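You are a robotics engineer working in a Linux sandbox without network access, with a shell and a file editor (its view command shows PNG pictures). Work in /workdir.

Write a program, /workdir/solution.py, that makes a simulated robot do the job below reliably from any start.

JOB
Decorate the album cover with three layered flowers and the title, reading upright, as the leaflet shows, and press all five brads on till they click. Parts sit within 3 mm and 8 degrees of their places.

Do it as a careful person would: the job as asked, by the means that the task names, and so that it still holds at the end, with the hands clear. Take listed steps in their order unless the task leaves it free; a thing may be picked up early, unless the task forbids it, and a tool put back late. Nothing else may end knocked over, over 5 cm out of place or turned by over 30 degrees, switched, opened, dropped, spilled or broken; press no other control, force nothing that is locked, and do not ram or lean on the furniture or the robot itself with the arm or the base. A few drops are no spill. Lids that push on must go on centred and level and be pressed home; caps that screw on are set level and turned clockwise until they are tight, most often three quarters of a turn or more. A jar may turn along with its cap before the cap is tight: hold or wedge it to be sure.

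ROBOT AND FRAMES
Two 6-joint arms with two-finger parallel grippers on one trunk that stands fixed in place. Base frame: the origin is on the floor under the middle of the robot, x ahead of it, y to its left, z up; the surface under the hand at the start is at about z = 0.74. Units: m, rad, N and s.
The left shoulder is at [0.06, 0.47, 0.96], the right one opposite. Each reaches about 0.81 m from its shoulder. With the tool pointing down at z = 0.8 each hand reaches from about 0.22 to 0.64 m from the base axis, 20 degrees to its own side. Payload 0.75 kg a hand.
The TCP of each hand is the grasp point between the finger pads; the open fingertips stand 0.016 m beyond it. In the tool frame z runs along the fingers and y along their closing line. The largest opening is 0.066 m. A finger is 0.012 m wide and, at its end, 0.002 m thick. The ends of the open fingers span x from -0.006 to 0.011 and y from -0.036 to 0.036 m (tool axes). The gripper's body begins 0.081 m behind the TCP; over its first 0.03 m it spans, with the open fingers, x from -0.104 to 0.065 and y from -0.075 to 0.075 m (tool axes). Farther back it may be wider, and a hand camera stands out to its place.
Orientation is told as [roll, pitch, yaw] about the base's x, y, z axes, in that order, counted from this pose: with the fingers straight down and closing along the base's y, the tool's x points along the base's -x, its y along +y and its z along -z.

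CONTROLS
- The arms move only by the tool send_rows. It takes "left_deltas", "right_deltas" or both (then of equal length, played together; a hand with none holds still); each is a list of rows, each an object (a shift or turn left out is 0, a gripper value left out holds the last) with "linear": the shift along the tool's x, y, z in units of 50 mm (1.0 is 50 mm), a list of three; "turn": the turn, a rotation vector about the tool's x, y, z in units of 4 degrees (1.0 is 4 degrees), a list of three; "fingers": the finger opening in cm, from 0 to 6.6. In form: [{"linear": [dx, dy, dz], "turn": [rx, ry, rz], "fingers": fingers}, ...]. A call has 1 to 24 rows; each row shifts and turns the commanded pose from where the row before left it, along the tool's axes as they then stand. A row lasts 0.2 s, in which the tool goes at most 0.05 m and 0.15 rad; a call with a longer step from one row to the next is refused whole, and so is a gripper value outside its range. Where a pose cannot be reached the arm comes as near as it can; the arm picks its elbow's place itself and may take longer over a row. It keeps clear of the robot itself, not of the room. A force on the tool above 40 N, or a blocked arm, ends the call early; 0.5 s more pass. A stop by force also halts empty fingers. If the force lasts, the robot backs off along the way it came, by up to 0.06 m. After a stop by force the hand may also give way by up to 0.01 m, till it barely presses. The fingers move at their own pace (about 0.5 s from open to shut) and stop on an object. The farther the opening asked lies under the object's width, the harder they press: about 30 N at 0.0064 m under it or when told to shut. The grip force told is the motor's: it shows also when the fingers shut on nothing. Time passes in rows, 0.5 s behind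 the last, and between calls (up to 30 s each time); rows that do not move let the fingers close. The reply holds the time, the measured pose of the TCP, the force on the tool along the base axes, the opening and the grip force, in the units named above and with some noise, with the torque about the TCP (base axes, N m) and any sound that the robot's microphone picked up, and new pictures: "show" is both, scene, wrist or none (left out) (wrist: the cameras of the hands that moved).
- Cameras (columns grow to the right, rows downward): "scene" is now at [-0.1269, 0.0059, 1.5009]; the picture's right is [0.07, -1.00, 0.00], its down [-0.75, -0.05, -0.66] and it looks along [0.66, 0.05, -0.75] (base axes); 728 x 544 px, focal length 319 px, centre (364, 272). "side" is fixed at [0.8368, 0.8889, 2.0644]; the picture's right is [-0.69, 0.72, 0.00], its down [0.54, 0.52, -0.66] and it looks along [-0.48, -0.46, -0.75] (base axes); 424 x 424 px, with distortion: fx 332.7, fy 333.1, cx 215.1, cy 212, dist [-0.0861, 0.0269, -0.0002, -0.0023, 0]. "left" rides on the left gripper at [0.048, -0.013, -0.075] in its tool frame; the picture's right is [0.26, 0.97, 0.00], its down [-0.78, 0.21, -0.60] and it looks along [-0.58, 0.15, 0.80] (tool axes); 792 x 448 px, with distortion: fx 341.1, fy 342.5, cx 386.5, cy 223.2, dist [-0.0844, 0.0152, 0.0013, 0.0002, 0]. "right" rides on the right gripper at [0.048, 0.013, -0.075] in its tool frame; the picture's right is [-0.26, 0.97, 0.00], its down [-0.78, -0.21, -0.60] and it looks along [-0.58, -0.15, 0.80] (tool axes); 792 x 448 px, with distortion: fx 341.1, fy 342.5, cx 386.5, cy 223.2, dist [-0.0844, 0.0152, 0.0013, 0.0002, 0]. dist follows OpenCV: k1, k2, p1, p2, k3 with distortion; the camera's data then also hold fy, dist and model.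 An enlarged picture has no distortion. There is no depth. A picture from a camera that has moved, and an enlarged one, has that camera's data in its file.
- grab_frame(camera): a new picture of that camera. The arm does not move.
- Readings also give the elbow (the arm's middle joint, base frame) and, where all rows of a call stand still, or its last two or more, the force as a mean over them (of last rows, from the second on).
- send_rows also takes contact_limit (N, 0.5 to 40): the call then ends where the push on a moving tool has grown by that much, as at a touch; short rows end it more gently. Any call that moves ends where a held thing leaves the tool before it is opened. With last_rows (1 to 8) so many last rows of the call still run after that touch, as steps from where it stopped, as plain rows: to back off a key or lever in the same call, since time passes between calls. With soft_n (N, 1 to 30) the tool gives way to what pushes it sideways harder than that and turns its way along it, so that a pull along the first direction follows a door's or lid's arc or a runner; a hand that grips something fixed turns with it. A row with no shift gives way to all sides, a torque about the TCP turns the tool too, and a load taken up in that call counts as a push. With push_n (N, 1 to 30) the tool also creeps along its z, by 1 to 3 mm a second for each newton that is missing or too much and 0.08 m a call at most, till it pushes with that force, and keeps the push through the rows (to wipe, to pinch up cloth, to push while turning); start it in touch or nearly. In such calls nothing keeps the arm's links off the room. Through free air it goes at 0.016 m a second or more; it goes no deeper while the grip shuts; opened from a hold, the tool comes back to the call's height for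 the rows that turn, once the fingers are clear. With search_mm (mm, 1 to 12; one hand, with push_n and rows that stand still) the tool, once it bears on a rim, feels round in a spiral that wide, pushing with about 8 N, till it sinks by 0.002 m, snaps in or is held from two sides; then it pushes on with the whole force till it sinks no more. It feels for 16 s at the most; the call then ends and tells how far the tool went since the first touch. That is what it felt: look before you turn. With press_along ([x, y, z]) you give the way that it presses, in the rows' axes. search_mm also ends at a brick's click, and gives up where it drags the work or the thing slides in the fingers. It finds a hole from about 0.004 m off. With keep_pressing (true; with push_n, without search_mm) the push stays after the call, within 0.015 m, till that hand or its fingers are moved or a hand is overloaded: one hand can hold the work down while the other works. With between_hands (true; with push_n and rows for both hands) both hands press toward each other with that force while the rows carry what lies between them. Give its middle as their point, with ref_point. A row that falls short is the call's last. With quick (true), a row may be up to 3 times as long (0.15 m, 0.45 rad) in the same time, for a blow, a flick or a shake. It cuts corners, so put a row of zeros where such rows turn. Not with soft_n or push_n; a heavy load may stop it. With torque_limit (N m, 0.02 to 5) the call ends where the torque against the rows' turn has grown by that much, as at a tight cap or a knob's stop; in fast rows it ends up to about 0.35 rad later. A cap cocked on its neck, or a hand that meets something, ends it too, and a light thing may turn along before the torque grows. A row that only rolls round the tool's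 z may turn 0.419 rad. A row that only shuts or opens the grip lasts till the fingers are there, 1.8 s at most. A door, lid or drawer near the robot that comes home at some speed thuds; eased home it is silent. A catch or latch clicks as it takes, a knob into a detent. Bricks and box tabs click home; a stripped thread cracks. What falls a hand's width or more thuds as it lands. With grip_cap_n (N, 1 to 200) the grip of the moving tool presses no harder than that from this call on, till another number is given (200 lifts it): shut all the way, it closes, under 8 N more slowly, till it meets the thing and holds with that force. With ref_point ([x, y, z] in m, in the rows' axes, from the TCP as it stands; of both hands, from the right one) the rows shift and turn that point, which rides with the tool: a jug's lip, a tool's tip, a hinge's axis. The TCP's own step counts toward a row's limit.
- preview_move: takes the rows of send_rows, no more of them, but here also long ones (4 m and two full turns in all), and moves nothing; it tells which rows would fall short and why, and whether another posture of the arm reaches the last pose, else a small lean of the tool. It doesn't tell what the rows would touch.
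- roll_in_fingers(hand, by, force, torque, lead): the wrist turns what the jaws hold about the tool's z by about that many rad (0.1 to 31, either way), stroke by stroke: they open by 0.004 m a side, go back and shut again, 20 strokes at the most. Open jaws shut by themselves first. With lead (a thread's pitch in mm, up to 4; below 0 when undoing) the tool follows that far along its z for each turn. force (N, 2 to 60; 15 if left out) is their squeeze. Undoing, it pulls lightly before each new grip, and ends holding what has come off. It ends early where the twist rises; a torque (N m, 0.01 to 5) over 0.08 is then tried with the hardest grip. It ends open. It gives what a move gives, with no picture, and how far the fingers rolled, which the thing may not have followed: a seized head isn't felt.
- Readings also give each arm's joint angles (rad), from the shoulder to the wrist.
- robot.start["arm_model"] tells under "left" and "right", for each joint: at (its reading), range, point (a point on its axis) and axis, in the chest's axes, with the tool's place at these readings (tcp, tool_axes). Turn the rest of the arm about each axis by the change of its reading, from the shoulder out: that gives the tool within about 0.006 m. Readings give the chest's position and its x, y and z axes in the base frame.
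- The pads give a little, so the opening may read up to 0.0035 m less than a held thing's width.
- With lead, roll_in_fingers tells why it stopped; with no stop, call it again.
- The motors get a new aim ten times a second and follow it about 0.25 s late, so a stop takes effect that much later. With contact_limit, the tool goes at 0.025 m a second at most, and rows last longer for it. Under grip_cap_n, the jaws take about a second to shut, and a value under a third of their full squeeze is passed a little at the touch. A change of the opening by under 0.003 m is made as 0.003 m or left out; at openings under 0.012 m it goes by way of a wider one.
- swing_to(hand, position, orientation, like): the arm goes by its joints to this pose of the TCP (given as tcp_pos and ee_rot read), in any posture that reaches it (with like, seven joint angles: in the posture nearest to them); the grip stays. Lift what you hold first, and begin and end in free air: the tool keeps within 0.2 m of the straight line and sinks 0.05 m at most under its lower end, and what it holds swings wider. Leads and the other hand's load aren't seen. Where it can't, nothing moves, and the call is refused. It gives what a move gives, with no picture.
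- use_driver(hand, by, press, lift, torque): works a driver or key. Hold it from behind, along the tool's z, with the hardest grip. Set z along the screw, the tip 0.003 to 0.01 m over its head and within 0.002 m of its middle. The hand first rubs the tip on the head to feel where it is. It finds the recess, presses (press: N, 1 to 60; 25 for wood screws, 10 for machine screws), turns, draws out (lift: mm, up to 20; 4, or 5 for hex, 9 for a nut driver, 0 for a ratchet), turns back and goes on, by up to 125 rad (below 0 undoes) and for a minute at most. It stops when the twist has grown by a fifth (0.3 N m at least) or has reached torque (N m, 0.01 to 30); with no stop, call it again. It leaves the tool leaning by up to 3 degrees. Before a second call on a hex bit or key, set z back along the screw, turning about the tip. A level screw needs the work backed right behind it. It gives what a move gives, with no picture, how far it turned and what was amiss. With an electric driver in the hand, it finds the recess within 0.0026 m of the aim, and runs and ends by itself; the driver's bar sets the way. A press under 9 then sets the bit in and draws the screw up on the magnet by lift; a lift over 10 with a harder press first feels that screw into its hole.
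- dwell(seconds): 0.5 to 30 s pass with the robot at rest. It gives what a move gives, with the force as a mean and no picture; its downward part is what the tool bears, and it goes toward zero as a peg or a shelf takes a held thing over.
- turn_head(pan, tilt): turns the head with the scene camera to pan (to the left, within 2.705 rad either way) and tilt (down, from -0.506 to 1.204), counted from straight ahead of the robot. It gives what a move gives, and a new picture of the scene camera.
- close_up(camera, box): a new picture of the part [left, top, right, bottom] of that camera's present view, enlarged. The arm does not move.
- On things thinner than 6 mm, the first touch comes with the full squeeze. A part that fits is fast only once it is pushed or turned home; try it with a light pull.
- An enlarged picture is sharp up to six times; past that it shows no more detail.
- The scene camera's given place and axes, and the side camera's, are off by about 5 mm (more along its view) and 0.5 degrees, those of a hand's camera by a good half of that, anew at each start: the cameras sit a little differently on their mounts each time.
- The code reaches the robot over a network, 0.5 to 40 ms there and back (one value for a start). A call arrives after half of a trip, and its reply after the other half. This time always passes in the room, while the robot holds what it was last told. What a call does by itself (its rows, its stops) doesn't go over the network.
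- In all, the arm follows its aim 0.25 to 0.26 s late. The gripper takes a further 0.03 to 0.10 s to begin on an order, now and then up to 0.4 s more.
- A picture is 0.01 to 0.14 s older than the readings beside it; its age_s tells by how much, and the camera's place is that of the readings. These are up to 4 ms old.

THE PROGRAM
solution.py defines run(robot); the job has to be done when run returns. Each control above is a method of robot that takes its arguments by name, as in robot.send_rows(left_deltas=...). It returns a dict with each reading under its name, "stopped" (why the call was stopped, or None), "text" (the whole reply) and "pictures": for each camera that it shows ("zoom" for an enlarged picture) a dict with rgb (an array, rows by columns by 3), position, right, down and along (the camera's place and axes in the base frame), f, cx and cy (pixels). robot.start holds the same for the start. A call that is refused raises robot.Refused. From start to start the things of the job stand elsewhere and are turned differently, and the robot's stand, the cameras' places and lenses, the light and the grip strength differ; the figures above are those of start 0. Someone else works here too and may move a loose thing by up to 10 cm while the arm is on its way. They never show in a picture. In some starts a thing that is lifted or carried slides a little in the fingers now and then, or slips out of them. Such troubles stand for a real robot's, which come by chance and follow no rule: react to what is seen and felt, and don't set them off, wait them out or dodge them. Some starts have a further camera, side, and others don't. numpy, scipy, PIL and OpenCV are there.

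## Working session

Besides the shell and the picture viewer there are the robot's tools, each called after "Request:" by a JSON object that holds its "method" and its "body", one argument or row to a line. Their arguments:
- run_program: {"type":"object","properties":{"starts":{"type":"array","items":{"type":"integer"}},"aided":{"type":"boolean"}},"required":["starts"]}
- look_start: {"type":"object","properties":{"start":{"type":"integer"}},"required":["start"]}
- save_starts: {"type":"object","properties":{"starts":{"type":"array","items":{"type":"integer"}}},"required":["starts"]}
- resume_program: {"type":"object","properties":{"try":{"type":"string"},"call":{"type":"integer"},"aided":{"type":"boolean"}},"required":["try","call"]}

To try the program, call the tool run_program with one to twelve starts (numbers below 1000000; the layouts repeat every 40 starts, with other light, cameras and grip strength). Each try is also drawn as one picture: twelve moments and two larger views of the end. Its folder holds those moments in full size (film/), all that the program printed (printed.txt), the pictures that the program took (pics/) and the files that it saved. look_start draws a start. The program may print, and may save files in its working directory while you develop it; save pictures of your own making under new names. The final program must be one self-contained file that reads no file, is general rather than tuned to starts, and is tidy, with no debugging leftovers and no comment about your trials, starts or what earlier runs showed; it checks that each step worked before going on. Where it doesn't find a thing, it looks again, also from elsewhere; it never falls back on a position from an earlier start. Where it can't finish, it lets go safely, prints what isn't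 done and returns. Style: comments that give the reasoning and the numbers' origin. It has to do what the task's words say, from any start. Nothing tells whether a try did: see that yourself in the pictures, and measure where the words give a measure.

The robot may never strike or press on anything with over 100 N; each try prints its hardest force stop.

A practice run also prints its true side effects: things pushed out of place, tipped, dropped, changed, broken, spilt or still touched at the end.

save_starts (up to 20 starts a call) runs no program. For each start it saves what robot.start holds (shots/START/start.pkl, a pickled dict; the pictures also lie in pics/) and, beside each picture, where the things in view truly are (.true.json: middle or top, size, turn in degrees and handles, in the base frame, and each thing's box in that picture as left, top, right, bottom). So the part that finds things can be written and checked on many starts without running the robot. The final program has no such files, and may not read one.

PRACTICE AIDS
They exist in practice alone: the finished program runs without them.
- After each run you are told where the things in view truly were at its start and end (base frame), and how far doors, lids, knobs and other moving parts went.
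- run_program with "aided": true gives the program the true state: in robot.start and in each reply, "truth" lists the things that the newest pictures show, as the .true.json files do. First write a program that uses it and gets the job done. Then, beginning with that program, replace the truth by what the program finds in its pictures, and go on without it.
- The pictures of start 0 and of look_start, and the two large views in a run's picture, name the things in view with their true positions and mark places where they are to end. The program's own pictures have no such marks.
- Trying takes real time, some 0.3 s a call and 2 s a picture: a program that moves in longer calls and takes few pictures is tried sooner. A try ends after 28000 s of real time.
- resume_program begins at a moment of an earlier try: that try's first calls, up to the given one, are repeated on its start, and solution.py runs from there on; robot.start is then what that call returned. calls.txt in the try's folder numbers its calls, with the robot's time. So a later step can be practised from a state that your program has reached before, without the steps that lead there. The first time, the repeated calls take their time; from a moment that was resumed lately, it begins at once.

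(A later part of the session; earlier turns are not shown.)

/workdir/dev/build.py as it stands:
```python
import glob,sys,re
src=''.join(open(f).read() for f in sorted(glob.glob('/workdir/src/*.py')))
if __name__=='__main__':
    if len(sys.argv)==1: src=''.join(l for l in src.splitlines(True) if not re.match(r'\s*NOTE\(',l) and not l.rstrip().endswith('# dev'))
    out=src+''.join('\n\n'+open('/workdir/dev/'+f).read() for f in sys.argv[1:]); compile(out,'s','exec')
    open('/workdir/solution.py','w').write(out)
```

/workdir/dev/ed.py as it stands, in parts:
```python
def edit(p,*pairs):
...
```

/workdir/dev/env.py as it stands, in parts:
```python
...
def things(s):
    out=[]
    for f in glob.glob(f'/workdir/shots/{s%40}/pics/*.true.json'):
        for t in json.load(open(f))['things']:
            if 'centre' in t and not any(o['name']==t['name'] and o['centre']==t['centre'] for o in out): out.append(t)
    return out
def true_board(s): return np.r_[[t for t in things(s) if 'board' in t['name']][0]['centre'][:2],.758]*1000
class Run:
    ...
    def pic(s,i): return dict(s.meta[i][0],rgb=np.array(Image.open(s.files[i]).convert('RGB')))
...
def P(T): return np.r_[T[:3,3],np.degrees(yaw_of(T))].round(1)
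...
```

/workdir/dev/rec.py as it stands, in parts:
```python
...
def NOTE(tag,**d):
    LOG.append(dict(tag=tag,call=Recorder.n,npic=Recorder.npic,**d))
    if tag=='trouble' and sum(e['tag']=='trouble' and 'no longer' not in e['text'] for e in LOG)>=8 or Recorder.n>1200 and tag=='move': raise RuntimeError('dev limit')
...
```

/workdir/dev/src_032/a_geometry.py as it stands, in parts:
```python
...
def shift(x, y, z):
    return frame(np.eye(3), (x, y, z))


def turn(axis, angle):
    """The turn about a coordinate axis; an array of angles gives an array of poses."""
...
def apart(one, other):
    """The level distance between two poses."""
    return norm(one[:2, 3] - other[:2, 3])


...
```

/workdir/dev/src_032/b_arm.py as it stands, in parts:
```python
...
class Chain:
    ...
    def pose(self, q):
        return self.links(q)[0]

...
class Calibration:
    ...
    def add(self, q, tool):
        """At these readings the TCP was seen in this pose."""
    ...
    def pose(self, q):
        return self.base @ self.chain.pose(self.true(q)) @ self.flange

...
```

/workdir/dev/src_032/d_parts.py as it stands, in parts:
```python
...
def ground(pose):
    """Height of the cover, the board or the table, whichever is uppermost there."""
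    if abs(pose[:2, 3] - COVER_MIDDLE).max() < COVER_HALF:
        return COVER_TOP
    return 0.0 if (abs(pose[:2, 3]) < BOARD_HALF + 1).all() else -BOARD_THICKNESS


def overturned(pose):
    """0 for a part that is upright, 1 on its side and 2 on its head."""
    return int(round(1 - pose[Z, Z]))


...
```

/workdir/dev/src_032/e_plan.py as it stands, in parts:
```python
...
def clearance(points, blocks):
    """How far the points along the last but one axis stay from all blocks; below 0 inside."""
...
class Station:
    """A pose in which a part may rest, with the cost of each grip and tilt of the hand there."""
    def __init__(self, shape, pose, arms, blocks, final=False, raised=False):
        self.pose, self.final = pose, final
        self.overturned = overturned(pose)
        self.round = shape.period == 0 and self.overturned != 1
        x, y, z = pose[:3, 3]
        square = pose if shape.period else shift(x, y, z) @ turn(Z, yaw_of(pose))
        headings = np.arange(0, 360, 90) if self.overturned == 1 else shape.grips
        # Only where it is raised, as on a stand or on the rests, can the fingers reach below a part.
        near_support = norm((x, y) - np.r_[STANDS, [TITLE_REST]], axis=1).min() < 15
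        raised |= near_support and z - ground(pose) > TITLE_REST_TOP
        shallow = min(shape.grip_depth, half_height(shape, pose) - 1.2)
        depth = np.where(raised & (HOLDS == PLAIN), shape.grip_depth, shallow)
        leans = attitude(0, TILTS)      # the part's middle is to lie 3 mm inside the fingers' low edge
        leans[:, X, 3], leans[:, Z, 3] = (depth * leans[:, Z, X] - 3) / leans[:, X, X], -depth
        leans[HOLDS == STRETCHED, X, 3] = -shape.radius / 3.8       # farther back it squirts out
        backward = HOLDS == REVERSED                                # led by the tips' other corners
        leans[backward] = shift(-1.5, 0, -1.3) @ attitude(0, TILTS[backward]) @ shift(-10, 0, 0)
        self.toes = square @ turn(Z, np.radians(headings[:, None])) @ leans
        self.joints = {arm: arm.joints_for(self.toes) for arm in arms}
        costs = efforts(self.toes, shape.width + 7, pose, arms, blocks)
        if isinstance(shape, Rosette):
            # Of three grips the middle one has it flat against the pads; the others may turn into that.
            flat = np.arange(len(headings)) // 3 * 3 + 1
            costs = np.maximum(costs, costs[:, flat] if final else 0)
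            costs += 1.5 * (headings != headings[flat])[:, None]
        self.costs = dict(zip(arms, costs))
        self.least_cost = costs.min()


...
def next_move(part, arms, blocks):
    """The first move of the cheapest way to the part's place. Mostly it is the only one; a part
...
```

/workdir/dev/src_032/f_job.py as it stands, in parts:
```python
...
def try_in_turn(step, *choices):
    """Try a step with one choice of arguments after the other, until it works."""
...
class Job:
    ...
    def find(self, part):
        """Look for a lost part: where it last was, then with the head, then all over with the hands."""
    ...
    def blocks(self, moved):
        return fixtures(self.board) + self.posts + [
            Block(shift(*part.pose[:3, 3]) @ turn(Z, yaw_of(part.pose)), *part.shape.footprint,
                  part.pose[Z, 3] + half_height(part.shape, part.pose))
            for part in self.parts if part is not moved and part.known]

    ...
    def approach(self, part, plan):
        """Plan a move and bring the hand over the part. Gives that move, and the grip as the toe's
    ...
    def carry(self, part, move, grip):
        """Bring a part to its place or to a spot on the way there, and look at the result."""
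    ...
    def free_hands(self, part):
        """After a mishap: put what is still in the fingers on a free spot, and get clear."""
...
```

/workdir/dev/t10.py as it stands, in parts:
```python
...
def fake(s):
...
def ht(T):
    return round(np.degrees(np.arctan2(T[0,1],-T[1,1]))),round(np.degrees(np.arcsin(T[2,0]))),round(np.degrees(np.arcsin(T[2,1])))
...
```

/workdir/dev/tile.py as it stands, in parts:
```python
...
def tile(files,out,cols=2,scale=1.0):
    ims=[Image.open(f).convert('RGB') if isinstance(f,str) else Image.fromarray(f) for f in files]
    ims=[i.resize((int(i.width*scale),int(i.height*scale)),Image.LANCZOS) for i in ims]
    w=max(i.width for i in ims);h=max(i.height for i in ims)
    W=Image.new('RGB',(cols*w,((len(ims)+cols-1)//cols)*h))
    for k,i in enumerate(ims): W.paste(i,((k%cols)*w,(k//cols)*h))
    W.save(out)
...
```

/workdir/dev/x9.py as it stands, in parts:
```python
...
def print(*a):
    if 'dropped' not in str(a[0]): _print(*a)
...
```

```bash
cd /workdir/dev; for s in 360 361 366 372 374 376; do echo == $s; cat ../runs/032_start$s/printed.txt | cut -c1-150 | sort | uniq -c | sort -rn | head -6; done; ./tlf ../runs/032_start366 165 230 | head -30; echo; ./tlf ../runs/032_start366 715 800 | head -30;  echo; ./tlf ../runs/032_start374 200 240 | head -30
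```

```text
== 360
      8 Looking again: no hand gets at the brad 2.
      1 real 2197 cpu 237 {'swing_to': [25, 75], 'turn_head+pic': [1, 3], 'close_up+pic': [12, 12], 'send_rows': [416, 1115], 'send_rows+pic': [109, 331]}
      1 ine 1754, in install
      1 RuntimeError: dev limit
      1   File "solution.py", line 1858, in NOTE
      1     ~~~~^^^^^^^^^^^^^^^^^^^^^^^^^^^^^^
== 361
     13 Looking again: the small teal rosette is no longer where it was seen.
      1 real 4408 cpu 857 {'swing_to': [44, 123], 'turn_head+pic': [1, 3], 'close_up+pic': [96, 90], 'send_rows': [687, 2197], 'send_rows+pic': [176, 502]}
      1 FAILED the small teal rosette could not be put in its place
== 366
      1 real 2946 cpu 443 {'swing_to': [32, 82], 'turn_head+pic': [1, 3], 'close_up+pic': [48, 53], 'send_rows': [525, 1397], 'send_rows+pic': [128, 386]}
== 372
      6 Looking again: no hand gets at the brad 1.
      1 real 3134 cpu 612 {'swing_to': [35, 105], 'turn_head+pic': [1, 3], 'close_up+pic': [42, 43], 'send_rows': [464, 1380], 'send_rows+pic': [130, 393]}
      1 ine 1754, in install
      1 RuntimeError: dev limit
      1 Looking again: the fingers have missed the small white rosette.
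      1 Looking again: the fingers have missed the medium orange rosette.
== 374
      1 real 3220 cpu 418 {'swing_to': [35, 113], 'turn_head+pic': [1, 3], 'close_up+pic': [42, 46], 'send_rows': [580, 1647], 'send_rows+pic': [130, 396]}
      1 Looking again: the brad 3 is no longer where it was seen.
== 376
     13 Looking again: the brad 5 is no longer where it was seen.
      2 Looking again: the small yellow rosette is no longer where it was seen.
      1 real 3615 cpu 540 {'swing_to': [52, 175], 'turn_head+pic': [1, 2], 'close_up+pic': [108, 99], 'send_rows': [603, 1804], 'send_rows+pic': [165, 447]}
      1 FAILED the large red rosette could not be put in its place
      1 FAILED the brad 5 could not be put in its place
166 held pic 42 pose[89.6 45.1 54.8 0.1] quality 0.92 change [ 0.1 -0. 0.6 0.3] width 37.10 off[-0.7 -0.1 44.3] TRUE[90. 45. 54.] 1.0 t0
169 trouble text the left arm did not get through (dropped, no longer held)
176 missing pic 43 pose[88.8 47. 27.5 -0.2] TRUE[91. 45. 10.] 0.0 t0
184 SURVEY
184 MOVE medium pink rosette 9.6 left [ 80.3 174.4 9.5] (-52, 36) [ 93.8 -52.7 9.2] (-54, 36)
188 found pic 50 pose[ 80.7 174.3 14.5 2.1] quality 0.88 TRUE[ 81. 174. 14.] 2.0 t0
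193 gripped pic 51 pose[ 80. 174.5 14.5 2.6] quality 0.89 before[ 80.6 174.4 9.4 128.5] toe[ 79.4 175.6 8.7 128.5] take[ 80.7 174.4 9.5 128.1] width 37.10 TRUE[ 80. 174. 14.] 2.0 t0
197 held pic 52 pose[ 94.9 -52.5 55. 0.1] quality 0.88 change [-0. 0. -0. -0.2] width 37.10 off[-0.5 2.4 44.5] TRUE[ 95. -53. 55.] 0.0 t0
199 held pic 53 pose[ 96. -55.4 32.9 0. ] quality 0.88 change [0. 0. 0.1 0.1] width 37.10 off[ 0.6 -0.4 22.4] TRUE[ 96. -55. 33.] 0.0 t0
201 sunk above[ 96.5 -55.7 29.6 0. ] pose[ 94.8 -54.2 19.7 -0. ] tip 24.50 off[-0.6 0.8 9.2]
202 held pic 54 pose[ 94.9 -54.3 19.5 -0.1] quality 0.85 change [ 0. -0. 0. -0.1] width 37.10 off[-0.5 0.6 9. ] TRUE[ 95. -54. 19.] 0.0 t0
208 found pic 55 pose[ 95.2 -55.5 10.5 0. ] quality 0.82 TRUE[ 95. -55. 10.] 0.0 t0
208 MOVE medium brown rosette 3.8 left [-92.3 180.1 5.1] (-127, 23) [-13.4 60.3 9.2] (-126, 24)
210 found pic 56 pose[-100.2 175.2 14.5 -0.1] quality 0.92 TRUE[-100. 175. 14.] 0.0 t0
210 MOVE medium brown rosette 3.5 left [-99.5 176. 9.5] (-126, 24) [-13.4 60.3 9.2] (-126, 24)
212 found pic 57 pose[-100.2 175.2 14.5 -0. ] quality 0.93 TRUE[-100. 175. 14.] 0.0 t0
216 gripped pic 58 pose[-100.9 175.6 14.5 -0.6] quality 0.86 before[-99.8 176.2 9.6 54. ] toe[-100.9 175.4 8.2 54.1] take[-99.6 176. 9.5 54. ] width 37.10 TRUE[-101. 175. 14.] 0.0 t0
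221 trouble text the left arm did not get through (dropped, no longer held)
226 found pic 59 pose[-55.6 128.9 3.2 0. ] quality 0.90 lean 7.91 TRUE[-55. 129. 4.] 0.0 t8
226 MOVE medium brown rosette 3.7 left [-55.6 131.4 1.5] (-90, 32) [-14.9 60.8 9.2] (-90, 24)
228 found pic 60 pose[-55.4 128.9 2.5 -0.1] quality 0.79 TRUE[-55. 129. 4.] 0.0 t8

717 held pic 170 pose[ -9. -82.3 50.4 29.9] quality 0.99 change [-0. -0.1 -0. -0. ] width 12.70 off[ 0.9 -0.3 38.4] TRUE[ -9. -82. 51.] 17.0 t1
720 TEXT heard: snap
721 trouble text the right arm did not get through (dropped, no longer held)

201 held pic 47 pose[89.9 45. 29.5 -0.8] quality 0.85 change [-0. 0. -0. -0.3] width 37.10 off[-0.5 -0. 19. ] TRUE[89. 46. 29.] 0.0 t0
207 trouble text the right arm did not get through (dropped, no longer held)
215 missing pic 48 pose[89.2 44.8 21.9 0.2] TRUE[89. 45. 10.] 1.0 t0
223 SURVEY
223 MOVE medium pink rosette 7.4 left [ 80.5 175.3 9.5] (-88, 27) [-118.6 122.3 1.2] (-120, 27)
226 found pic 55 pose[ 80.7 174.5 14.5 2.6] quality 0.91 TRUE[ 81. 174. 14.] 2.0 t0
233 gripped pic 56 pose[ 80.9 174.5 15.3 3. ] quality 0.90 before[ 80.4 175.1 9.4 92.5] toe[ 80.8 175. 10.2 92.7] take[ 80.7 175.3 9.5 92.6] width 37.10 TRUE[ 81. 174. 14.] 3.0 t0
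239 trouble text the left arm did not get through (dropped, no longer held)
```

```bash
cd /workdir/dev; ./tlf ../runs/032_start372 45 125 | head -40; echo; ./tlf ../runs/032_start376 105 200 | head -24; echo;  ./tlf ../runs/032_start361 405 460 | head -30; echo; ./tlf ../runs/032_start376 740 800 | head -20; cat tile.py
```

```text
45 gripped pic 14 pose[-100. 266.1 14.5 0.6] quality 0.75 before[-99.6 265.4 8.9 -17.8] toe[-98.8 265.7 8.5 -17.4] take[-99.7 264.9 9. -18. ] width 49.00 TRUE[-100. 266. 14.] 1.0 t0
50 trouble text the left arm did not get through (dropped, no longer held)
55 missing pic 15 pose[-103.1 161.2 54.9 33.5] TRUE[-99. 212. 2.] 17.0 t0
63 SURVEY
66 missing pic 22 pose[-189.3 134.9 2.5 -0. ] TRUE[-99. 212. 2.] 17.0 t0
66 missing pic 22 pose[-189.3 204.9 2.5 -0. ] TRUE[-99. 212. 2.] 17.0 t0
66 missing pic 22 pose[-189.3 274.9 2.5 -0. ] TRUE[-99. 212. 2.] 17.0 t0
66 missing pic 22 pose[-119.3 134.9 2.5 -0. ] TRUE[-99. 212. 2.] 17.0 t0
66 missing pic 22 pose[-119.3 204.9 2.5 -0. ] TRUE[-99. 212. 2.] 17.0 t0
66 missing pic 22 pose[-119.3 274.9 2.5 -0. ] TRUE[-99. 212. 2.] 17.0 t0
66 missing pic 22 pose[-49.3 134.9 2.5 -0. ] TRUE[-99. 212. 2.] 17.0 t0
66 missing pic 22 pose[-49.3 204.9 2.5 -0. ] TRUE[-99. 212. 2.] 17.0 t0
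66 missing pic 22 pose[-49.3 274.9 2.5 -0. ] TRUE[-10. 265. 14.] 0.0 t0
68 missing pic 23 pose[-189.5 2.2 2.5 -0. ] TRUE[-99. 212. 2.] 17.0 t0
68 missing pic 23 pose[-189.5 72.2 2.5 -0. ] TRUE[-99. 212. 2.] 17.0 t0
68 missing pic 23 pose[-189.5 142.2 2.5 -0. ] TRUE[-99. 212. 2.] 17.0 t0
68 missing pic 23 pose[-119.5 2.2 2.5 -0. ] TRUE[-99. 212. 2.] 17.0 t0
68 missing pic 23 pose[-119.5 72.2 2.5 -0. ] TRUE[-99. 212. 2.] 17.0 t0
68 missing pic 23 pose[-119.5 142.2 2.5 -0. ] TRUE[-99. 212. 2.] 17.0 t0
68 missing pic 23 pose[-49.5 2.2 2.5 -0. ] TRUE[-99. 212. 2.] 17.0 t0
68 missing pic 23 pose[-49.5 72.2 2.5 -0. ] TRUE[-99. 212. 2.] 17.0 t0
68 missing pic 23 pose[-49.5 142.2 2.5 -0. ] TRUE[-99. 212. 2.] 17.0 t0
70 missing pic 24 pose[-51.6 136.6 2.5 -0. ] TRUE[-99. 212. 2.] 17.0 t0
70 missing pic 24 pose[-51.6 206.6 2.5 -0. ] TRUE[-99. 212. 2.] 17.0 t0
70 missing pic 24 pose[-51.6 276.6 2.5 -0. ] TRUE[-10. 265. 14.] 0.0 t0
70 missing pic 24 pose[ 18.4 136.6 2.5 -0. ] TRUE[-10. 265. 14.] 0.0 t0
70 missing pic 24 pose[ 18.4 206.6 2.5 -0. ] TRUE[-10. 265. 14.] 0.0 t0
70 missing pic 24 pose[ 18.4 276.6 2.5 -0. ] TRUE[-10. 265. 14.] 0.0 t0
70 missing pic 24 pose[ 88.4 136.6 2.5 -0. ] TRUE[ 80. 265. 14.] 0.0 t0
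70 missing pic 24 pose[ 88.4 206.6 2.5 -0. ] TRUE[ 80. 265. 14.] 0.0 t0
70 missing pic 24 pose[ 88.4 276.6 2.5 -0. ] TRUE[ 80. 265. 14.] 0.0 t0
72 missing pic 25 pose[-50. 5.4 2.5 -0. ] TRUE[-99. 212. 2.] 17.0 t0
72 missing pic 25 pose[-50. 75.4 2.5 -0. ] TRUE[-99. 212. 2.] 17.0 t0
72 missing pic 25 pose[-50. 145.4 2.5 -0. ] TRUE[-99. 212. 2.] 17.0 t0
72 missing pic 25 pose[20. 5.4 2.5 -0. ] TRUE[-99. 212. 2.] 17.0 t0
72 missing pic 25 pose[20. 75.4 2.5 -0. ] TRUE[-99. 212. 2.] 17.0 t0
72 missing pic 25 pose[ 20. 145.4 2.5 -0. ] TRUE[-10. 265. 14.] 0.0 t0
72 missing pic 25 pose[90. 5.4 2.5 -0. ] TRUE[ 80. 265. 14.] 0.0 t0
72 missing pic 25 pose[90. 75.4 2.5 -0. ] TRUE[ 80. 265. 14.] 0.0 t0
72 missing pic 25 pose[ 90. 145.4 2.5 -0. ] TRUE[ 80. 265. 14.] 0.0 t0

105 gripped pic 23 pose[-10.3 264.3 14.5 0.7] quality 0.81 before[ -9. 264.9 9.8 -17.1] toe[-10. 264.2 9.1 -17. ] take[ -9.5 265.1 9. -17.5] width 48.80 TRUE[-10. 264. 14.] 1.0 t0
110 trouble text the left arm did not get through (dropped, no longer held)
115 missing pic 24 pose[-99.8 109.8 54.1 26. ] TRUE[-53. 174. 2.] 16.0 t0
123 SURVEY
126 missing pic 31 pose[-189. -4.4 2.5 -0. ] TRUE[-53. 174. 2.] 16.0 t0
126 missing pic 31 pose[-189. 65.6 2.5 -0. ] TRUE[-53. 174. 2.] 16.0 t0
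126 missing pic 31 pose[-189. 135.6 2.5 -0. ] TRUE[-53. 174. 2.] 16.0 t0
126 missing pic 31 pose[-119. -4.4 2.5 -0. ] TRUE[-53. 174. 2.] 16.0 t0
126 missing pic 31 pose[-119. 65.6 2.5 -0. ] TRUE[-53. 174. 2.] 16.0 t0
126 missing pic 31 pose[-119. 135.6 2.5 -0. ] TRUE[-53. 174. 2.] 16.0 t0
126 missing pic 31 pose[-49. -4.4 2.5 -0. ] TRUE[90. 46. 5.] 0.0 t0
126 missing pic 31 pose[-49. 65.6 2.5 -0. ] TRUE[-53. 174. 2.] 16.0 t0
126 missing pic 31 pose[-49. 135.6 2.5 -0. ] TRUE[-53. 174. 2.] 16.0 t0
131 missing pic 32 pose[-188.9 137.8 2.5 -0. ] TRUE[-53. 174. 2.] 16.0 t0
131 missing pic 32 pose[-188.9 207.8 2.5 -0. ] TRUE[-53. 174. 2.] 16.0 t0
131 missing pic 32 pose[-188.9 277.8 2.5 -0. ] TRUE[-53. 174. 2.] 16.0 t0
131 missing pic 32 pose[-118.9 137.8 2.5 -0. ] TRUE[-53. 174. 2.] 16.0 t0
131 missing pic 32 pose[-118.9 207.8 2.5 -0. ] TRUE[-53. 174. 2.] 16.0 t0
131 missing pic 32 pose[-118.9 277.8 2.5 -0. ] TRUE[-53. 174. 2.] 16.0 t0
131 missing pic 32 pose[-48.9 137.8 2.5 -0. ] TRUE[-53. 174. 2.] 16.0 t0
131 missing pic 32 pose[-48.9 207.8 2.5 -0. ] TRUE[-53. 174. 2.] 16.0 t0
131 missing pic 32 pose[-48.9 277.8 2.5 -0. ] TRUE[-53. 174. 2.] 16.0 t0
136 missing pic 33 pose[-50.2 -8.2 2.5 -0. ] TRUE[90. 46. 5.] 0.0 t0
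136 missing pic 33 pose[-50.2 61.8 2.5 -0. ] TRUE[-53. 174. 2.] 16.0 t0

405 held pic 85 pose[-14.4 58.2 31.3 0.1] quality 0.87 change [0. 0. 0.1 0.1] width 26.20 off[ 0.5 0.1 15.8] TRUE[-14. 58. 31.] -1.0 t1
410 trouble text the right arm did not get through (dropped, no longer held)
427 missing pic 86 pose[ 10.4 -299.3 2.5 -44. ] TRUE[ 18. -292. 13.] -46.0 t90
435 SURVEY
435 MOVE small teal rosette 7.0 right [ 24.1 -294.9 3.3] (-34, 26) [-17.5 57.3 14.2] (18, 33)
437 missing pic 93 pose[ 26.3 -296.7 4.3 -52.2] TRUE[ 18. -292. 13.] -46.0 t90
437 trouble text the small teal rosette is no longer where it was seen
440 missing pic 94 pose[ 26.3 -296.7 4.3 -52.2] TRUE[ 18. -292. 13.] -46.0 t90
448 SURVEY
448 MOVE small teal rosette 7.1 right [ 24.8 -293.7 4.4] (-70, 11) [-52.6 10.8 4.2] (-18, 27)
450 missing pic 101 pose[ 25.7 -296.5 4.9 -52.2] TRUE[ 18. -292. 13.] -46.0 t90
450 trouble text the small teal rosette is no longer where it was seen
453 missing pic 102 pose[ 25.7 -296.5 4.9 -52.2] TRUE[ 18. -292. 13.] -46.0 t90

743 held pic 163 pose[-11.3 -81.4 51.5 10.1] quality 0.93 change [-0. 0.1 -0. -0. ] width 12.80 off[-1.4 0.6 39.5] TRUE[-12. -81. 53.] 99.0 t1
746 trouble text the right arm did not get through (dropped, no longer held)
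754 missing pic 164 pose[ -9. -81.3 22.9 10.2] TRUE[-23. -54. 12.] 158.0 t180
762 SURVEY
762 MOVE brad 5 22.9 right [-28.6 -55.9 11.2] (5, -27) [ 19.7 -158.2 8.2] (-10, -27)
765 missing pic 171 pose[-18.3 -55. 8. -0. ] TRUE[-23. -54. 12.] 158.0 t180
765 trouble text the brad 5 is no longer where it was seen
767 missing pic 172 pose[-18.3 -55. 8. -0. ] TRUE[-23. -54. 12.] 158.0 t180
775 SURVEY
775 MOVE brad 5 22.9 right [-28.6 -55.9 11.2] (5, -27) [ 19.7 -158.2 8.2] (-10, -27)
778 missing pic 179 pose[-18.3 -55. 8. -0. ] TRUE[-23. -54. 12.] 158.0 t180
778 trouble text the brad 5 is no longer where it was seen
780 missing pic 180 pose[-18.3 -55. 8. -0. ] TRUE[-23. -54. 12.] 158.0 t180
788 SURVEY
788 MOVE brad 5 22.9 right [-28.7 -55.9 11.2] (5, -27) [ 19.7 -158.2 8.2] (-10, -27)
791 missing pic 187 pose[-18.3 -55. 8. -0. ] TRUE[-23. -54. 12.] 158.0 t180
791 trouble text the brad 5 is no longer where it was seen
793 missing pic 188 pose[-18.3 -55. 8. -0. ] TRUE[-23. -54. 12.] 158.0 t180
import sys
from PIL import Image
def tile(files,out,cols=2,scale=1.0):
    ims=[Image.open(f).convert('RGB') if isinstance(f,str) else Image.fromarray(f) for f in files]
    ims=[i.resize((int(i.width*scale),int(i.height*scale)),Image.LANCZOS) for i in ims]
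    w=max(i.width for i in ims);h=max(i.height for i in ims)
    W=Image.new('RGB',(cols*w,((len(ims)+cols-1)//cols)*h))
    for k,i in enumerate(ims): W.paste(i,((k%cols)*w,(k//cols)*h))
    W.save(out)
if __name__=='__main__':
    tile(sys.argv[4:],sys.argv[1],int(sys.argv[2]),float(sys.argv[3]))
```

```bash
cd /workdir/dev; cat > t42.py <<'E'
from env import *
ims=[]
for s,i in ((372,22),(376,32),(361,94),(376,164)):
    r=Run(f'032_start{s}'); ims.append(r.pic(i)['rgb'])
tile(ims,'/workdir/view/d32.png',2,0.9)
E
python t42.py
```

```text
(no output)
```

View /workdir/view/d32.png

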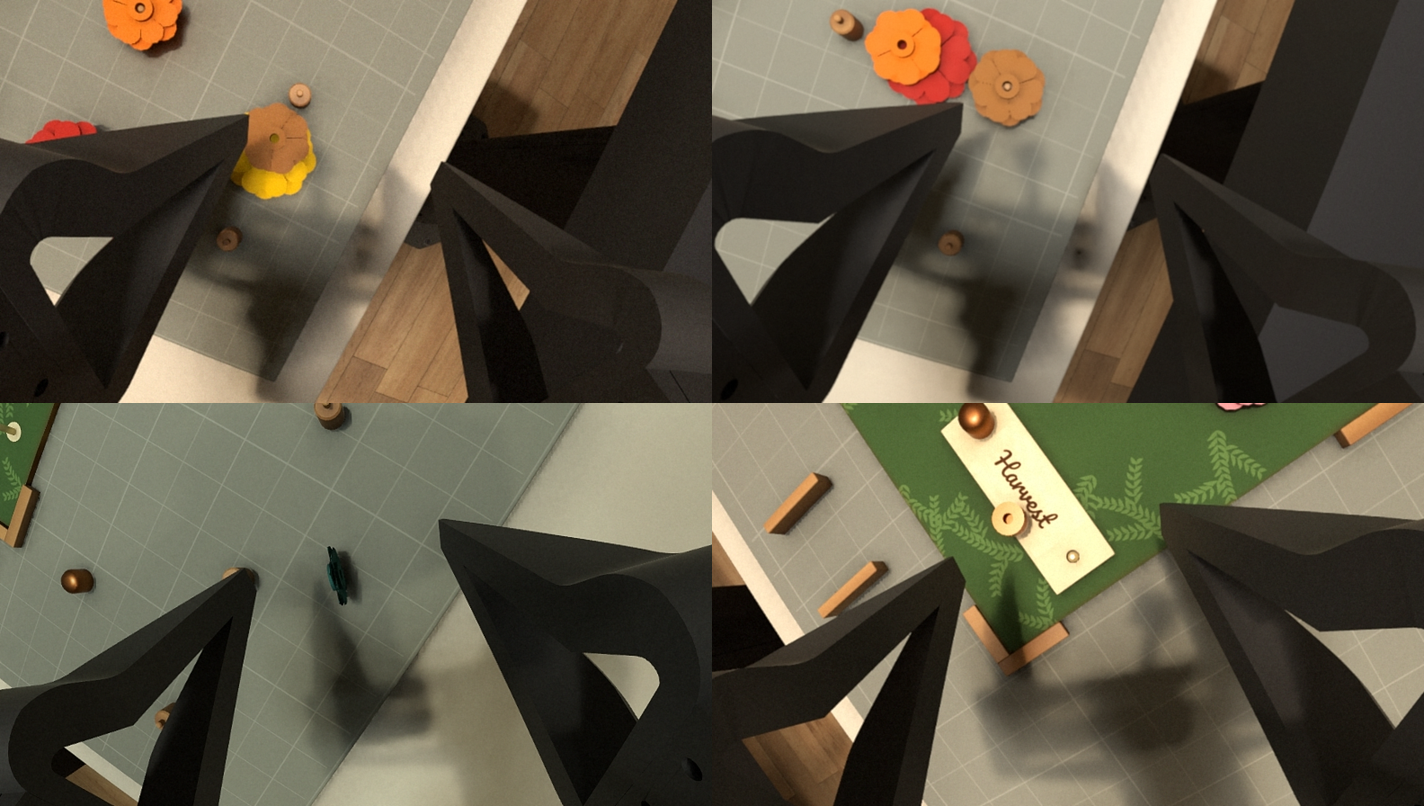

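```bash
cd /workdir/dev; cat t10.py | head -40; ./tlf ../runs/032_start360 535 560 | head; ./tlf ../runs/032_start372 650 675 | head
```

```text
from env import *
import sys
def NOTE(*a,**k): pass
def fake(s):
    st=pickle.load(open(f'/workdir/shots/{s}/start.pkl','rb')); J=Job(type('F',(),{'start':st})); J.board=shift(*true_board(s))
    for a in J.arms: a.board=J.board; a.q=Arm.PARKED
    def fp(v,near,tip): p=shift(*near,3); J.posts.append(Block(p,0,0,2.5,tip)); return p
    J.find_post=fp; J.list_parts(None)
    P={f'{n} {c} rosette':(x,y,14.5) for n,y,cs in(('large',265,'white red yellow'),('medium',175,'pink orange brown'),('small',-250,'white teal yellow')) for x,c in zip((80,-10,-100),cs.split())}; P['title']=(-115,0,12)
    br=[t for t in things(s) if 'brad' in t['name']]
    if s==28: br.insert(0,{'centre':[.638,-.2,.745]})
    for p in J.parts:
        if p.name in P: p.pose=shift(*P[p.name])
        elif br: t=br.pop(); p.pose=shift(*(np.array(t['centre'])*1000-true_board(s)))@turn(Y,-np.radians(round(t.get('tilt',0)/90)*90))
        p.known=p.pose is not None
    return J
def ht(T):
    return round(np.degrees(np.arctan2(T[0,1],-T[1,1]))),round(np.degrees(np.arcsin(T[2,0]))),round(np.degrees(np.arcsin(T[2,1])))
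if __name__=='__main__':
  for s in [int(a) for a in sys.argv[1:] if a[0]!='-']:
    J=fake(s); print('start',s,J.board[:2,3])
    for p in J.parts:
        if p.pose is None: continue
        if '-b' in sys.argv and 'brad' not in p.name: p.done=True; p.pose=p.place; continue
        line=f'  {p.name:22s}{p.pose[:3,3]}'
        worst=0
        for k in range(9):
            t=time.time()
            try: m=next_move(p,J.arms,J.blocks(p))
            except Trouble as e: line+=' '+str(e); worst=99; break
            line+=f' | {m.cost:.1f} {m.arm.hand[0]} {ht(m.take)}>{ht(m.put)} {time.time()-t:.1f}s'; p.pose=m.station.pose if m.station else m.put@inv(m.take)@p.pose; m.arm.q=m.arm.joints_for(m.put)
            worst=max(worst,m.cost)
            if np.isinf(m.cost): break
            if not m.station: line+=' SLIDE'; worst=99
            elif m.station.final: line+=f' z{p.pose[2,3]}'; break
            line+=str(p.pose[:2,3])
        p.done=True; p.pose=p.place
        if worst>12: print(line)
535 held pic 113 pose[ 95.1 -56.5 35.3 18.2] quality 0.53 change [ -0.8 -0.2 -0. -11.5] width 13.00 off[-0.1 -1.6 12.3] TRUE[ 96. -56. 36.] 66.0 t0
541 trouble text the right arm did not get through (dropped, no longer held)
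549 found pic 114 pose[137. -52.7 10. 1.1] quality 0.89 lean 90.00 TRUE[137. -52. 10.] 1.0 t90
549 trouble text no hand gets at the brad 2
551 found pic 115 pose[137. -52.6 10. 1.8] quality 0.75 lean 90.00 TRUE[137. -52. 10.] 1.0 t90
551 trouble text no hand gets at the brad 2
553 found pic 116 pose[137. -52.6 10. 1.9] quality 0.76 lean 90.00 TRUE[137. -52. 10.] 1.0 t90
553 trouble text no hand gets at the brad 2
555 found pic 117 pose[137. -52.6 10. 1.9] quality 0.75 lean 90.00 TRUE[137. -52. 10.] 1.0 t90
555 trouble text no hand gets at the brad 2
650 held pic 165 pose[88.6 45.4 49.5 -4.7] quality 0.93 change [ 0. -0.1 -0. -0. ] width 12.90 off[-1.7 0.4 26.5] TRUE[88. 45. 50.] 105.0 t0
652 held pic 166 pose[89.8 43.1 30.3 -4.8] quality 0.95 change [-0. 0. -0. 0.] width 12.90 off[-0.5 -1.9 7.3] TRUE[90. 43. 30.] 105.0 t0
656 trouble text the right arm did not get through (dropped, no longer held)
662 found pic 167 pose[127.3 52.6 10. -2.8] quality 0.87 lean 90.00 TRUE[127. 53. 10.] 177.0 t90
662 trouble text no hand gets at the brad 1
664 found pic 168 pose[127.2 52.8 10. -1.9] quality 0.74 lean 90.00 TRUE[127. 53. 10.] 177.0 t90
664 trouble text no hand gets at the brad 1
666 found pic 169 pose[127.4 52.6 10. -2.7] quality 0.67 lean 90.00 TRUE[127. 53. 10.] 177.0 t90
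666 trouble text no hand gets at the brad 1
668 found pic 170 pose[127.3 52.8 10. -1.7] quality 0.70 lean 90.00 TRUE[127. 53. 10.] 177.0 t90
```

```bash
cd /workdir/dev; cat > t43.py <<'E'
from t10 import *
rng=np.random.default_rng(1); out=[]; T=[]
for k in range(40):
    s=int(rng.integers(40)); J=fake(s)
    for p in J.parts[:10]: p.done=True; p.pose=p.place; p.known=True
    p=J.parts[10]
    while True:
        xy=J.parts[10+rng.integers(5)].place[:2,3]+rng.normal(0,40,2); pose=shift(*xy,ground(shift(*xy,0))+7)@turn(Z,rng.random()*6.28)@turn(Y,-np.pi/2)
        if clearance(np.array([[*xy,pose[2,3]-6]]),[b for b in J.blocks(p) if b.top>3])>7: break
    p.pose=pose; p.known=True; t=time.time(); m=next_move(p,J.arms,J.blocks(p)); T.append(time.time()-t)
    out.append(m.cost)
    if m.cost>40: print(s,P(pose),round(m.cost,1),ht(m.take))
print(np.isinf(out).mean(),np.round(out),np.mean(T),max(T))
E
python t43.py
cat > /tmp/e.py <<'E'
from ed import edit
edit('e_plan.py',("headings = np.arange(0, 360, 90) if self.overturned == 1 else shape.grips","headings = np.arange(0, 360, 15) if self.overturned == 1 else shape.grips"),
("""            costs += 1.5 * (headings != headings[flat])[:, None]
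""","""            costs += 1.5 * (headings != headings[flat])[:, None]
        if self.overturned == 1:        # taken askew, a lying brad turns in the fingers: a last resort
            costs += 15 * (headings % 90 > 0)[:, None]
"""))
E
PYTHONPATH=. python /tmp/e.py; python t43.py
```

```text
32 [175.5   9.  -11.  141.2] inf (141, 40, 0)
5 [123.  -28.5  10.   -4.4] inf (-4, 40, 0)
38 [ 209.9  -19.8  -11.  -142.1] inf (-142, 40, 0)
0.075 [17.  9. 12. 10. 15. 10. 23. 15. 13. 17. 24. 12. 16. 13. 13. 10. 21. 14.  9. 19. 16. inf 12. 13. inf 19. 13. inf 12. 10. 15. 16. 12. 12. 13. 12. 16. 18. 19. 16.] 1.667099839448929 2.5919952392578125
32 [175.5   9.  -11.  141.2] 62.1 (-174, -33, 0)
5 [123.  -28.5  10.   -4.4] 54.9 (41, 39, 0)
38 [ 209.9  -19.8  -11.  -142.1] inf (-142, 40, 0)
0.025 [17.  9. 12. 10. 15. 10. 23. 15. 13. 17. 24. 12. 16. 13. 13. 10. 21. 14.  9. 19. 16. 62. 12. 13. 55. 19. 13. inf 12. 10. 15. 16. 12. 12. 13. 12. 16. 18. 19. 16.] 3.56449094414711 5.5776050090789795
```

```bash
cd /workdir/dev; python - <<'E'
from t10 import *
print([s for s in range(40) if any('brad' in t['name'] and t.get('tilt',0)>30 for t in things(s))])
E
python t10.py -b 27 | cut -c1-420; grep -h "brad" ../runs/*start27/printed.txt ../runs/*start{67,107,147,187,227,267,307,347,387}/printed.txt 2>/dev/null | sort | uniq -c; ls -d ../runs/*start{27,67,107,147,187,227,267,307,347,387} 2>/dev/null
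```

```text
[0, 11, 21, 25]
start 27 [465.  80.]
      1 Not done: brad 5
      1 Stopped: the brad 5 could not be put in its place.
../runs/027_start267
```

```bash
cd /workdir/dev; ./tlf ../runs/027_start267 | tail -12; python - <<'E'
from t10 import *
r=Run('027_start267')
print(true_board(27))
for t in things(27):
    if 'brad' in t['name']: print(t)
seen=set()
for d in r['call']:
    for t in d['reply'].get('truth') or []:
        if 'brad' in t['name'] and 'centre' in t and t['centre'][2]<.75:
            k=(tuple(t['centre']),t.get('tilt'),t.get('yaw'),t.get('turn'))
            if k not in seen: seen.add(k); print(d['call'],t)
E
```

```text
614 missing pic 148 pose[ 89. 274.2 5. -0. ] TRUE[-15. 59. 22.] -31.0 t0
614 missing pic 148 pose[ 89. 344.2 5. -0. ] TRUE[-15. 59. 22.] -31.0 t0
614 missing pic 148 pose[ 89. 414.2 5. -0. ] TRUE[-15. 59. 22.] -31.0 t0
616 missing pic 149 pose[-188.4 274.2 5. -0. ]
616 missing pic 149 pose[-188.4 344.2 5. -0. ]
616 missing pic 149 pose[-188.4 414.2 5. -0. ]
616 missing pic 149 pose[-118.4 274.2 5. -0. ]
616 missing pic 149 pose[-118.4 344.2 5. -0. ]
616 missing pic 149 pose[-118.4 414.2 5. -0. ]
616 missing pic 149 pose[-48.4 274.2 5. -0. ]
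616 missing pic 149 pose[-48.4 344.2 5. -0. ]
616 missing pic 149 pose[-48.4 414.2 5. -0. ]
[465.  80. 758.]
{'name': 'copper brad', 'centre': [0.558, -0.066, 0.763], 'size': [0.014, 0.014, 0.01], 'yaw': -141.0, 'tilt': 0, 'foot_top_z': [0.758, 0.768]}
{'name': 'copper brad', 'centre': [0.611, -0.095, 0.763], 'size': [0.014, 0.014, 0.01], 'yaw': -105.0, 'tilt': 0, 'foot_top_z': [0.758, 0.768]}
{'name': 'copper brad', 'centre': [0.607, -0.182, 0.763], 'size': [0.014, 0.014, 0.01], 'yaw': 164.0, 'tilt': 0, 'foot_top_z': [0.758, 0.768]}
{'name': 'copper brad', 'centre': [0.507, -0.082, 0.763], 'size': [0.014, 0.014, 0.01], 'yaw': -69.0, 'tilt': 0, 'foot_top_z': [0.758, 0.768]}
8 {'name': 'copper brad', 'centre': [0.635, 0.026, 0.747], 'size': [0.014, 0.014, 0.01], 'yaw': -89.0, 'tilt': 90, 'foot_top_z': [0.738, 0.755]}
```

```bash
cd /workdir/dev; cat x6.py; cat rec.py | head -60; python - <<'E'
from t10 import *
for s in (0,11,21,25):
    print(s,[(np.round(np.array(t['centre'])*1000-true_board(s)),t['tilt'],t['yaw']) for t in things(s) if 'brad' in t['name'] and t.get('tilt',0)>30])
E
```

```text
def work(self):
    try_in_turn(self.map_board, (0, 0.9), (0.3, 0.85), (-0.3, 0.85), (0, 0.7))
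    for arm in reversed(self.arms):
        try_in_turn(self.calibrate, (arm, -10), (arm, 20), (arm, 50))
    for part in self.parts[-5:]:
        if part.known and ground(part.pose) >= 0: continue
        for k in range(6):
            try:
                self.free_hands(part)
                if not part.known and not self.find(part):
                    print('not found'); break
                if ground(part.pose) >= 0 and not overturned(part.pose):
                    print('OK', part.pose[:3,3].round(1)); break
                move, grip = self.approach(part, next_move)
                print('move', move.arm.hand, round(move.cost,1), part.pose[:3,3].round(1), overturned(part.pose), 'tilt', np.degrees(np.arcsin(move.take[Z,X])).round(), np.degrees(np.arcsin(move.put[Z,X])).round(), move.station.final)
                if move.station.final:
                    self.pick(move.arm, part, grip); self.free_hands(part); part.known=False
                else:
                    self.carry(part, move, grip)
            except Trouble as trouble:
                print('trouble', trouble); NOTE('trouble', text=str(trouble)); part.known=False
Job.work=work
import pickle, time, traceback
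LOG=[]
def NOTE(tag,**d):
    LOG.append(dict(tag=tag,call=Recorder.n,npic=Recorder.npic,**d))
    if tag=='trouble' and sum(e['tag']=='trouble' and 'no longer' not in e['text'] for e in LOG)>=8 or Recorder.n>1200 and tag=='move': raise RuntimeError('dev limit')
class Recorder:
    n=0; npic=0
    def __init__(s,robot):
        s.r=robot; s.start=robot.start; s.Refused=robot.Refused; s.spent={}
        NOTE('start',reply=s.slim(robot.start,False))
    def slim(s,reply,count=True):
        d={k:v for k,v in reply.items() if k not in('pictures','arm_model')}
        d['pictures']={}
        for c,p in (reply.get('pictures') or {}).items():
            if count: p['index']=Recorder.npic; Recorder.npic+=1
            d['pictures'][c]={k:v for k,v in p.items() if k!='rgb'}
        return d
    def __getattr__(s,name):
        def call(**kw):
            t=time.time(); Recorder.n+=1; reply=getattr(s.r,name)(**kw); key=name+('+pic' if reply.get('pictures') else '')
            s.spent[key]=s.spent.get(key,np.zeros(2))+[1,time.time()-t]
            NOTE('call',name=name,kw=kw,reply=s.slim(reply)); return reply
        return call
_follow=Arm.follow
def follow(self,path,trim=0,**kw):
    lag=trim
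    q0=self.q
    try: _follow(self,path,lag,**kw)
    finally: NOTE('follow',hand=self.hand,q0=q0,goal=path[-1],prev=([q0]+path)[-2],n=len(path),aim=self.chain.joints(self.aim),q=self.q,lag=lag,kw=kw,pose=self.pose,width=self.width,who=[f.name for f in traceback.extract_stack()[-5:-1]])
Arm.follow=follow
_vinit=View.__init__
def vinit(self,picture,pose): _vinit(self,picture,pose); self.index=picture.get('index')
View.__init__=vinit
_run=run
def run(robot):
    r=Recorder(robot); t=time.time(); c=time.process_time()
    try: _run(r)
    except Exception: print(traceback.format_exc()[-500:])
    finally:
        pickle.dump(LOG,open('log.pkl','wb'))
        print('real',round(time.time()-t),'cpu',round(time.process_time()-c),{k:v.round().astype(int).tolist() for k,v in r.spent.items()})
0 [(array([ 184., -215.,  -13.]), 180, 51.0)]
11 [(array([ 200., -147.,  -11.]), 90, 46.0)]
21 [(array([ 182., -275.,  -13.]), 180, -112.0)]
25 [(array([ 182., -176.,  -13.]), 180, 121.0)]
```

```bash
cd /workdir/dev; cat > x10.py <<'E'
class Force: pose=None; angle=0
_sinit=Station.__init__
def sinit(self,shape,pose,*a,**k):
    _sinit(self,shape,pose,*a,**k)
    if pose is Force.pose:
        for c in self.costs.values(): c[np.arange(0,360,15)%180!=Force.angle]+=200
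        self.least_cost=min(c.min() for c in self.costs.values())
Station.__init__=sinit
def work(self):
    try_in_turn(self.map_board, (0, 0.9), (0.3, 0.85), (-0.3, 0.85), (0, 0.7))
    for arm in reversed(self.arms):
        try_in_turn(self.calibrate, (arm, -10), (arm, 20), (arm, 50))
    angles=[45,135,30,120] if int(self.board[0,3]*10)%2 else [135,60,150,45]
    def plan(part,arms,blocks):
        Force.pose=part.pose if angles and overturned(part.pose)==1 and ground(part.pose)>=0 else None
        Force.angle=angles[0] if angles else 0
        return next_move(part,arms,blocks)
    for part in self.parts[-5:]:
        if part.known and ground(part.pose) >= 0: continue
        for k in range(11):
            try:
                self.free_hands(part)
                if not part.known and not self.find(part):
                    print('not found'); break
                if ground(part.pose) >= 0 and not overturned(part.pose):
                    print('OK', part.pose[:3,3].round(1)); break
                move, grip = self.approach(part, plan)
                forced=angles.pop(0) if Force.pose is not None else None
                if move.station.final: break
                was=overturned(part.pose)
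                self.carry(part, move, grip)
                print('move', move.arm.hand, round(move.cost), was,'>',overturned(part.pose),'forced',forced,'miss',round(apart(part.pose,move.station.pose)))
            except Trouble as trouble:
                print('trouble', forced, trouble, round(move.arm.width,1)); NOTE('trouble', text=str(trouble)); part.known=False
Job.work=work
E
cd ..; python dev/build.py x10.py rec.py
```

```text
(no output)
```

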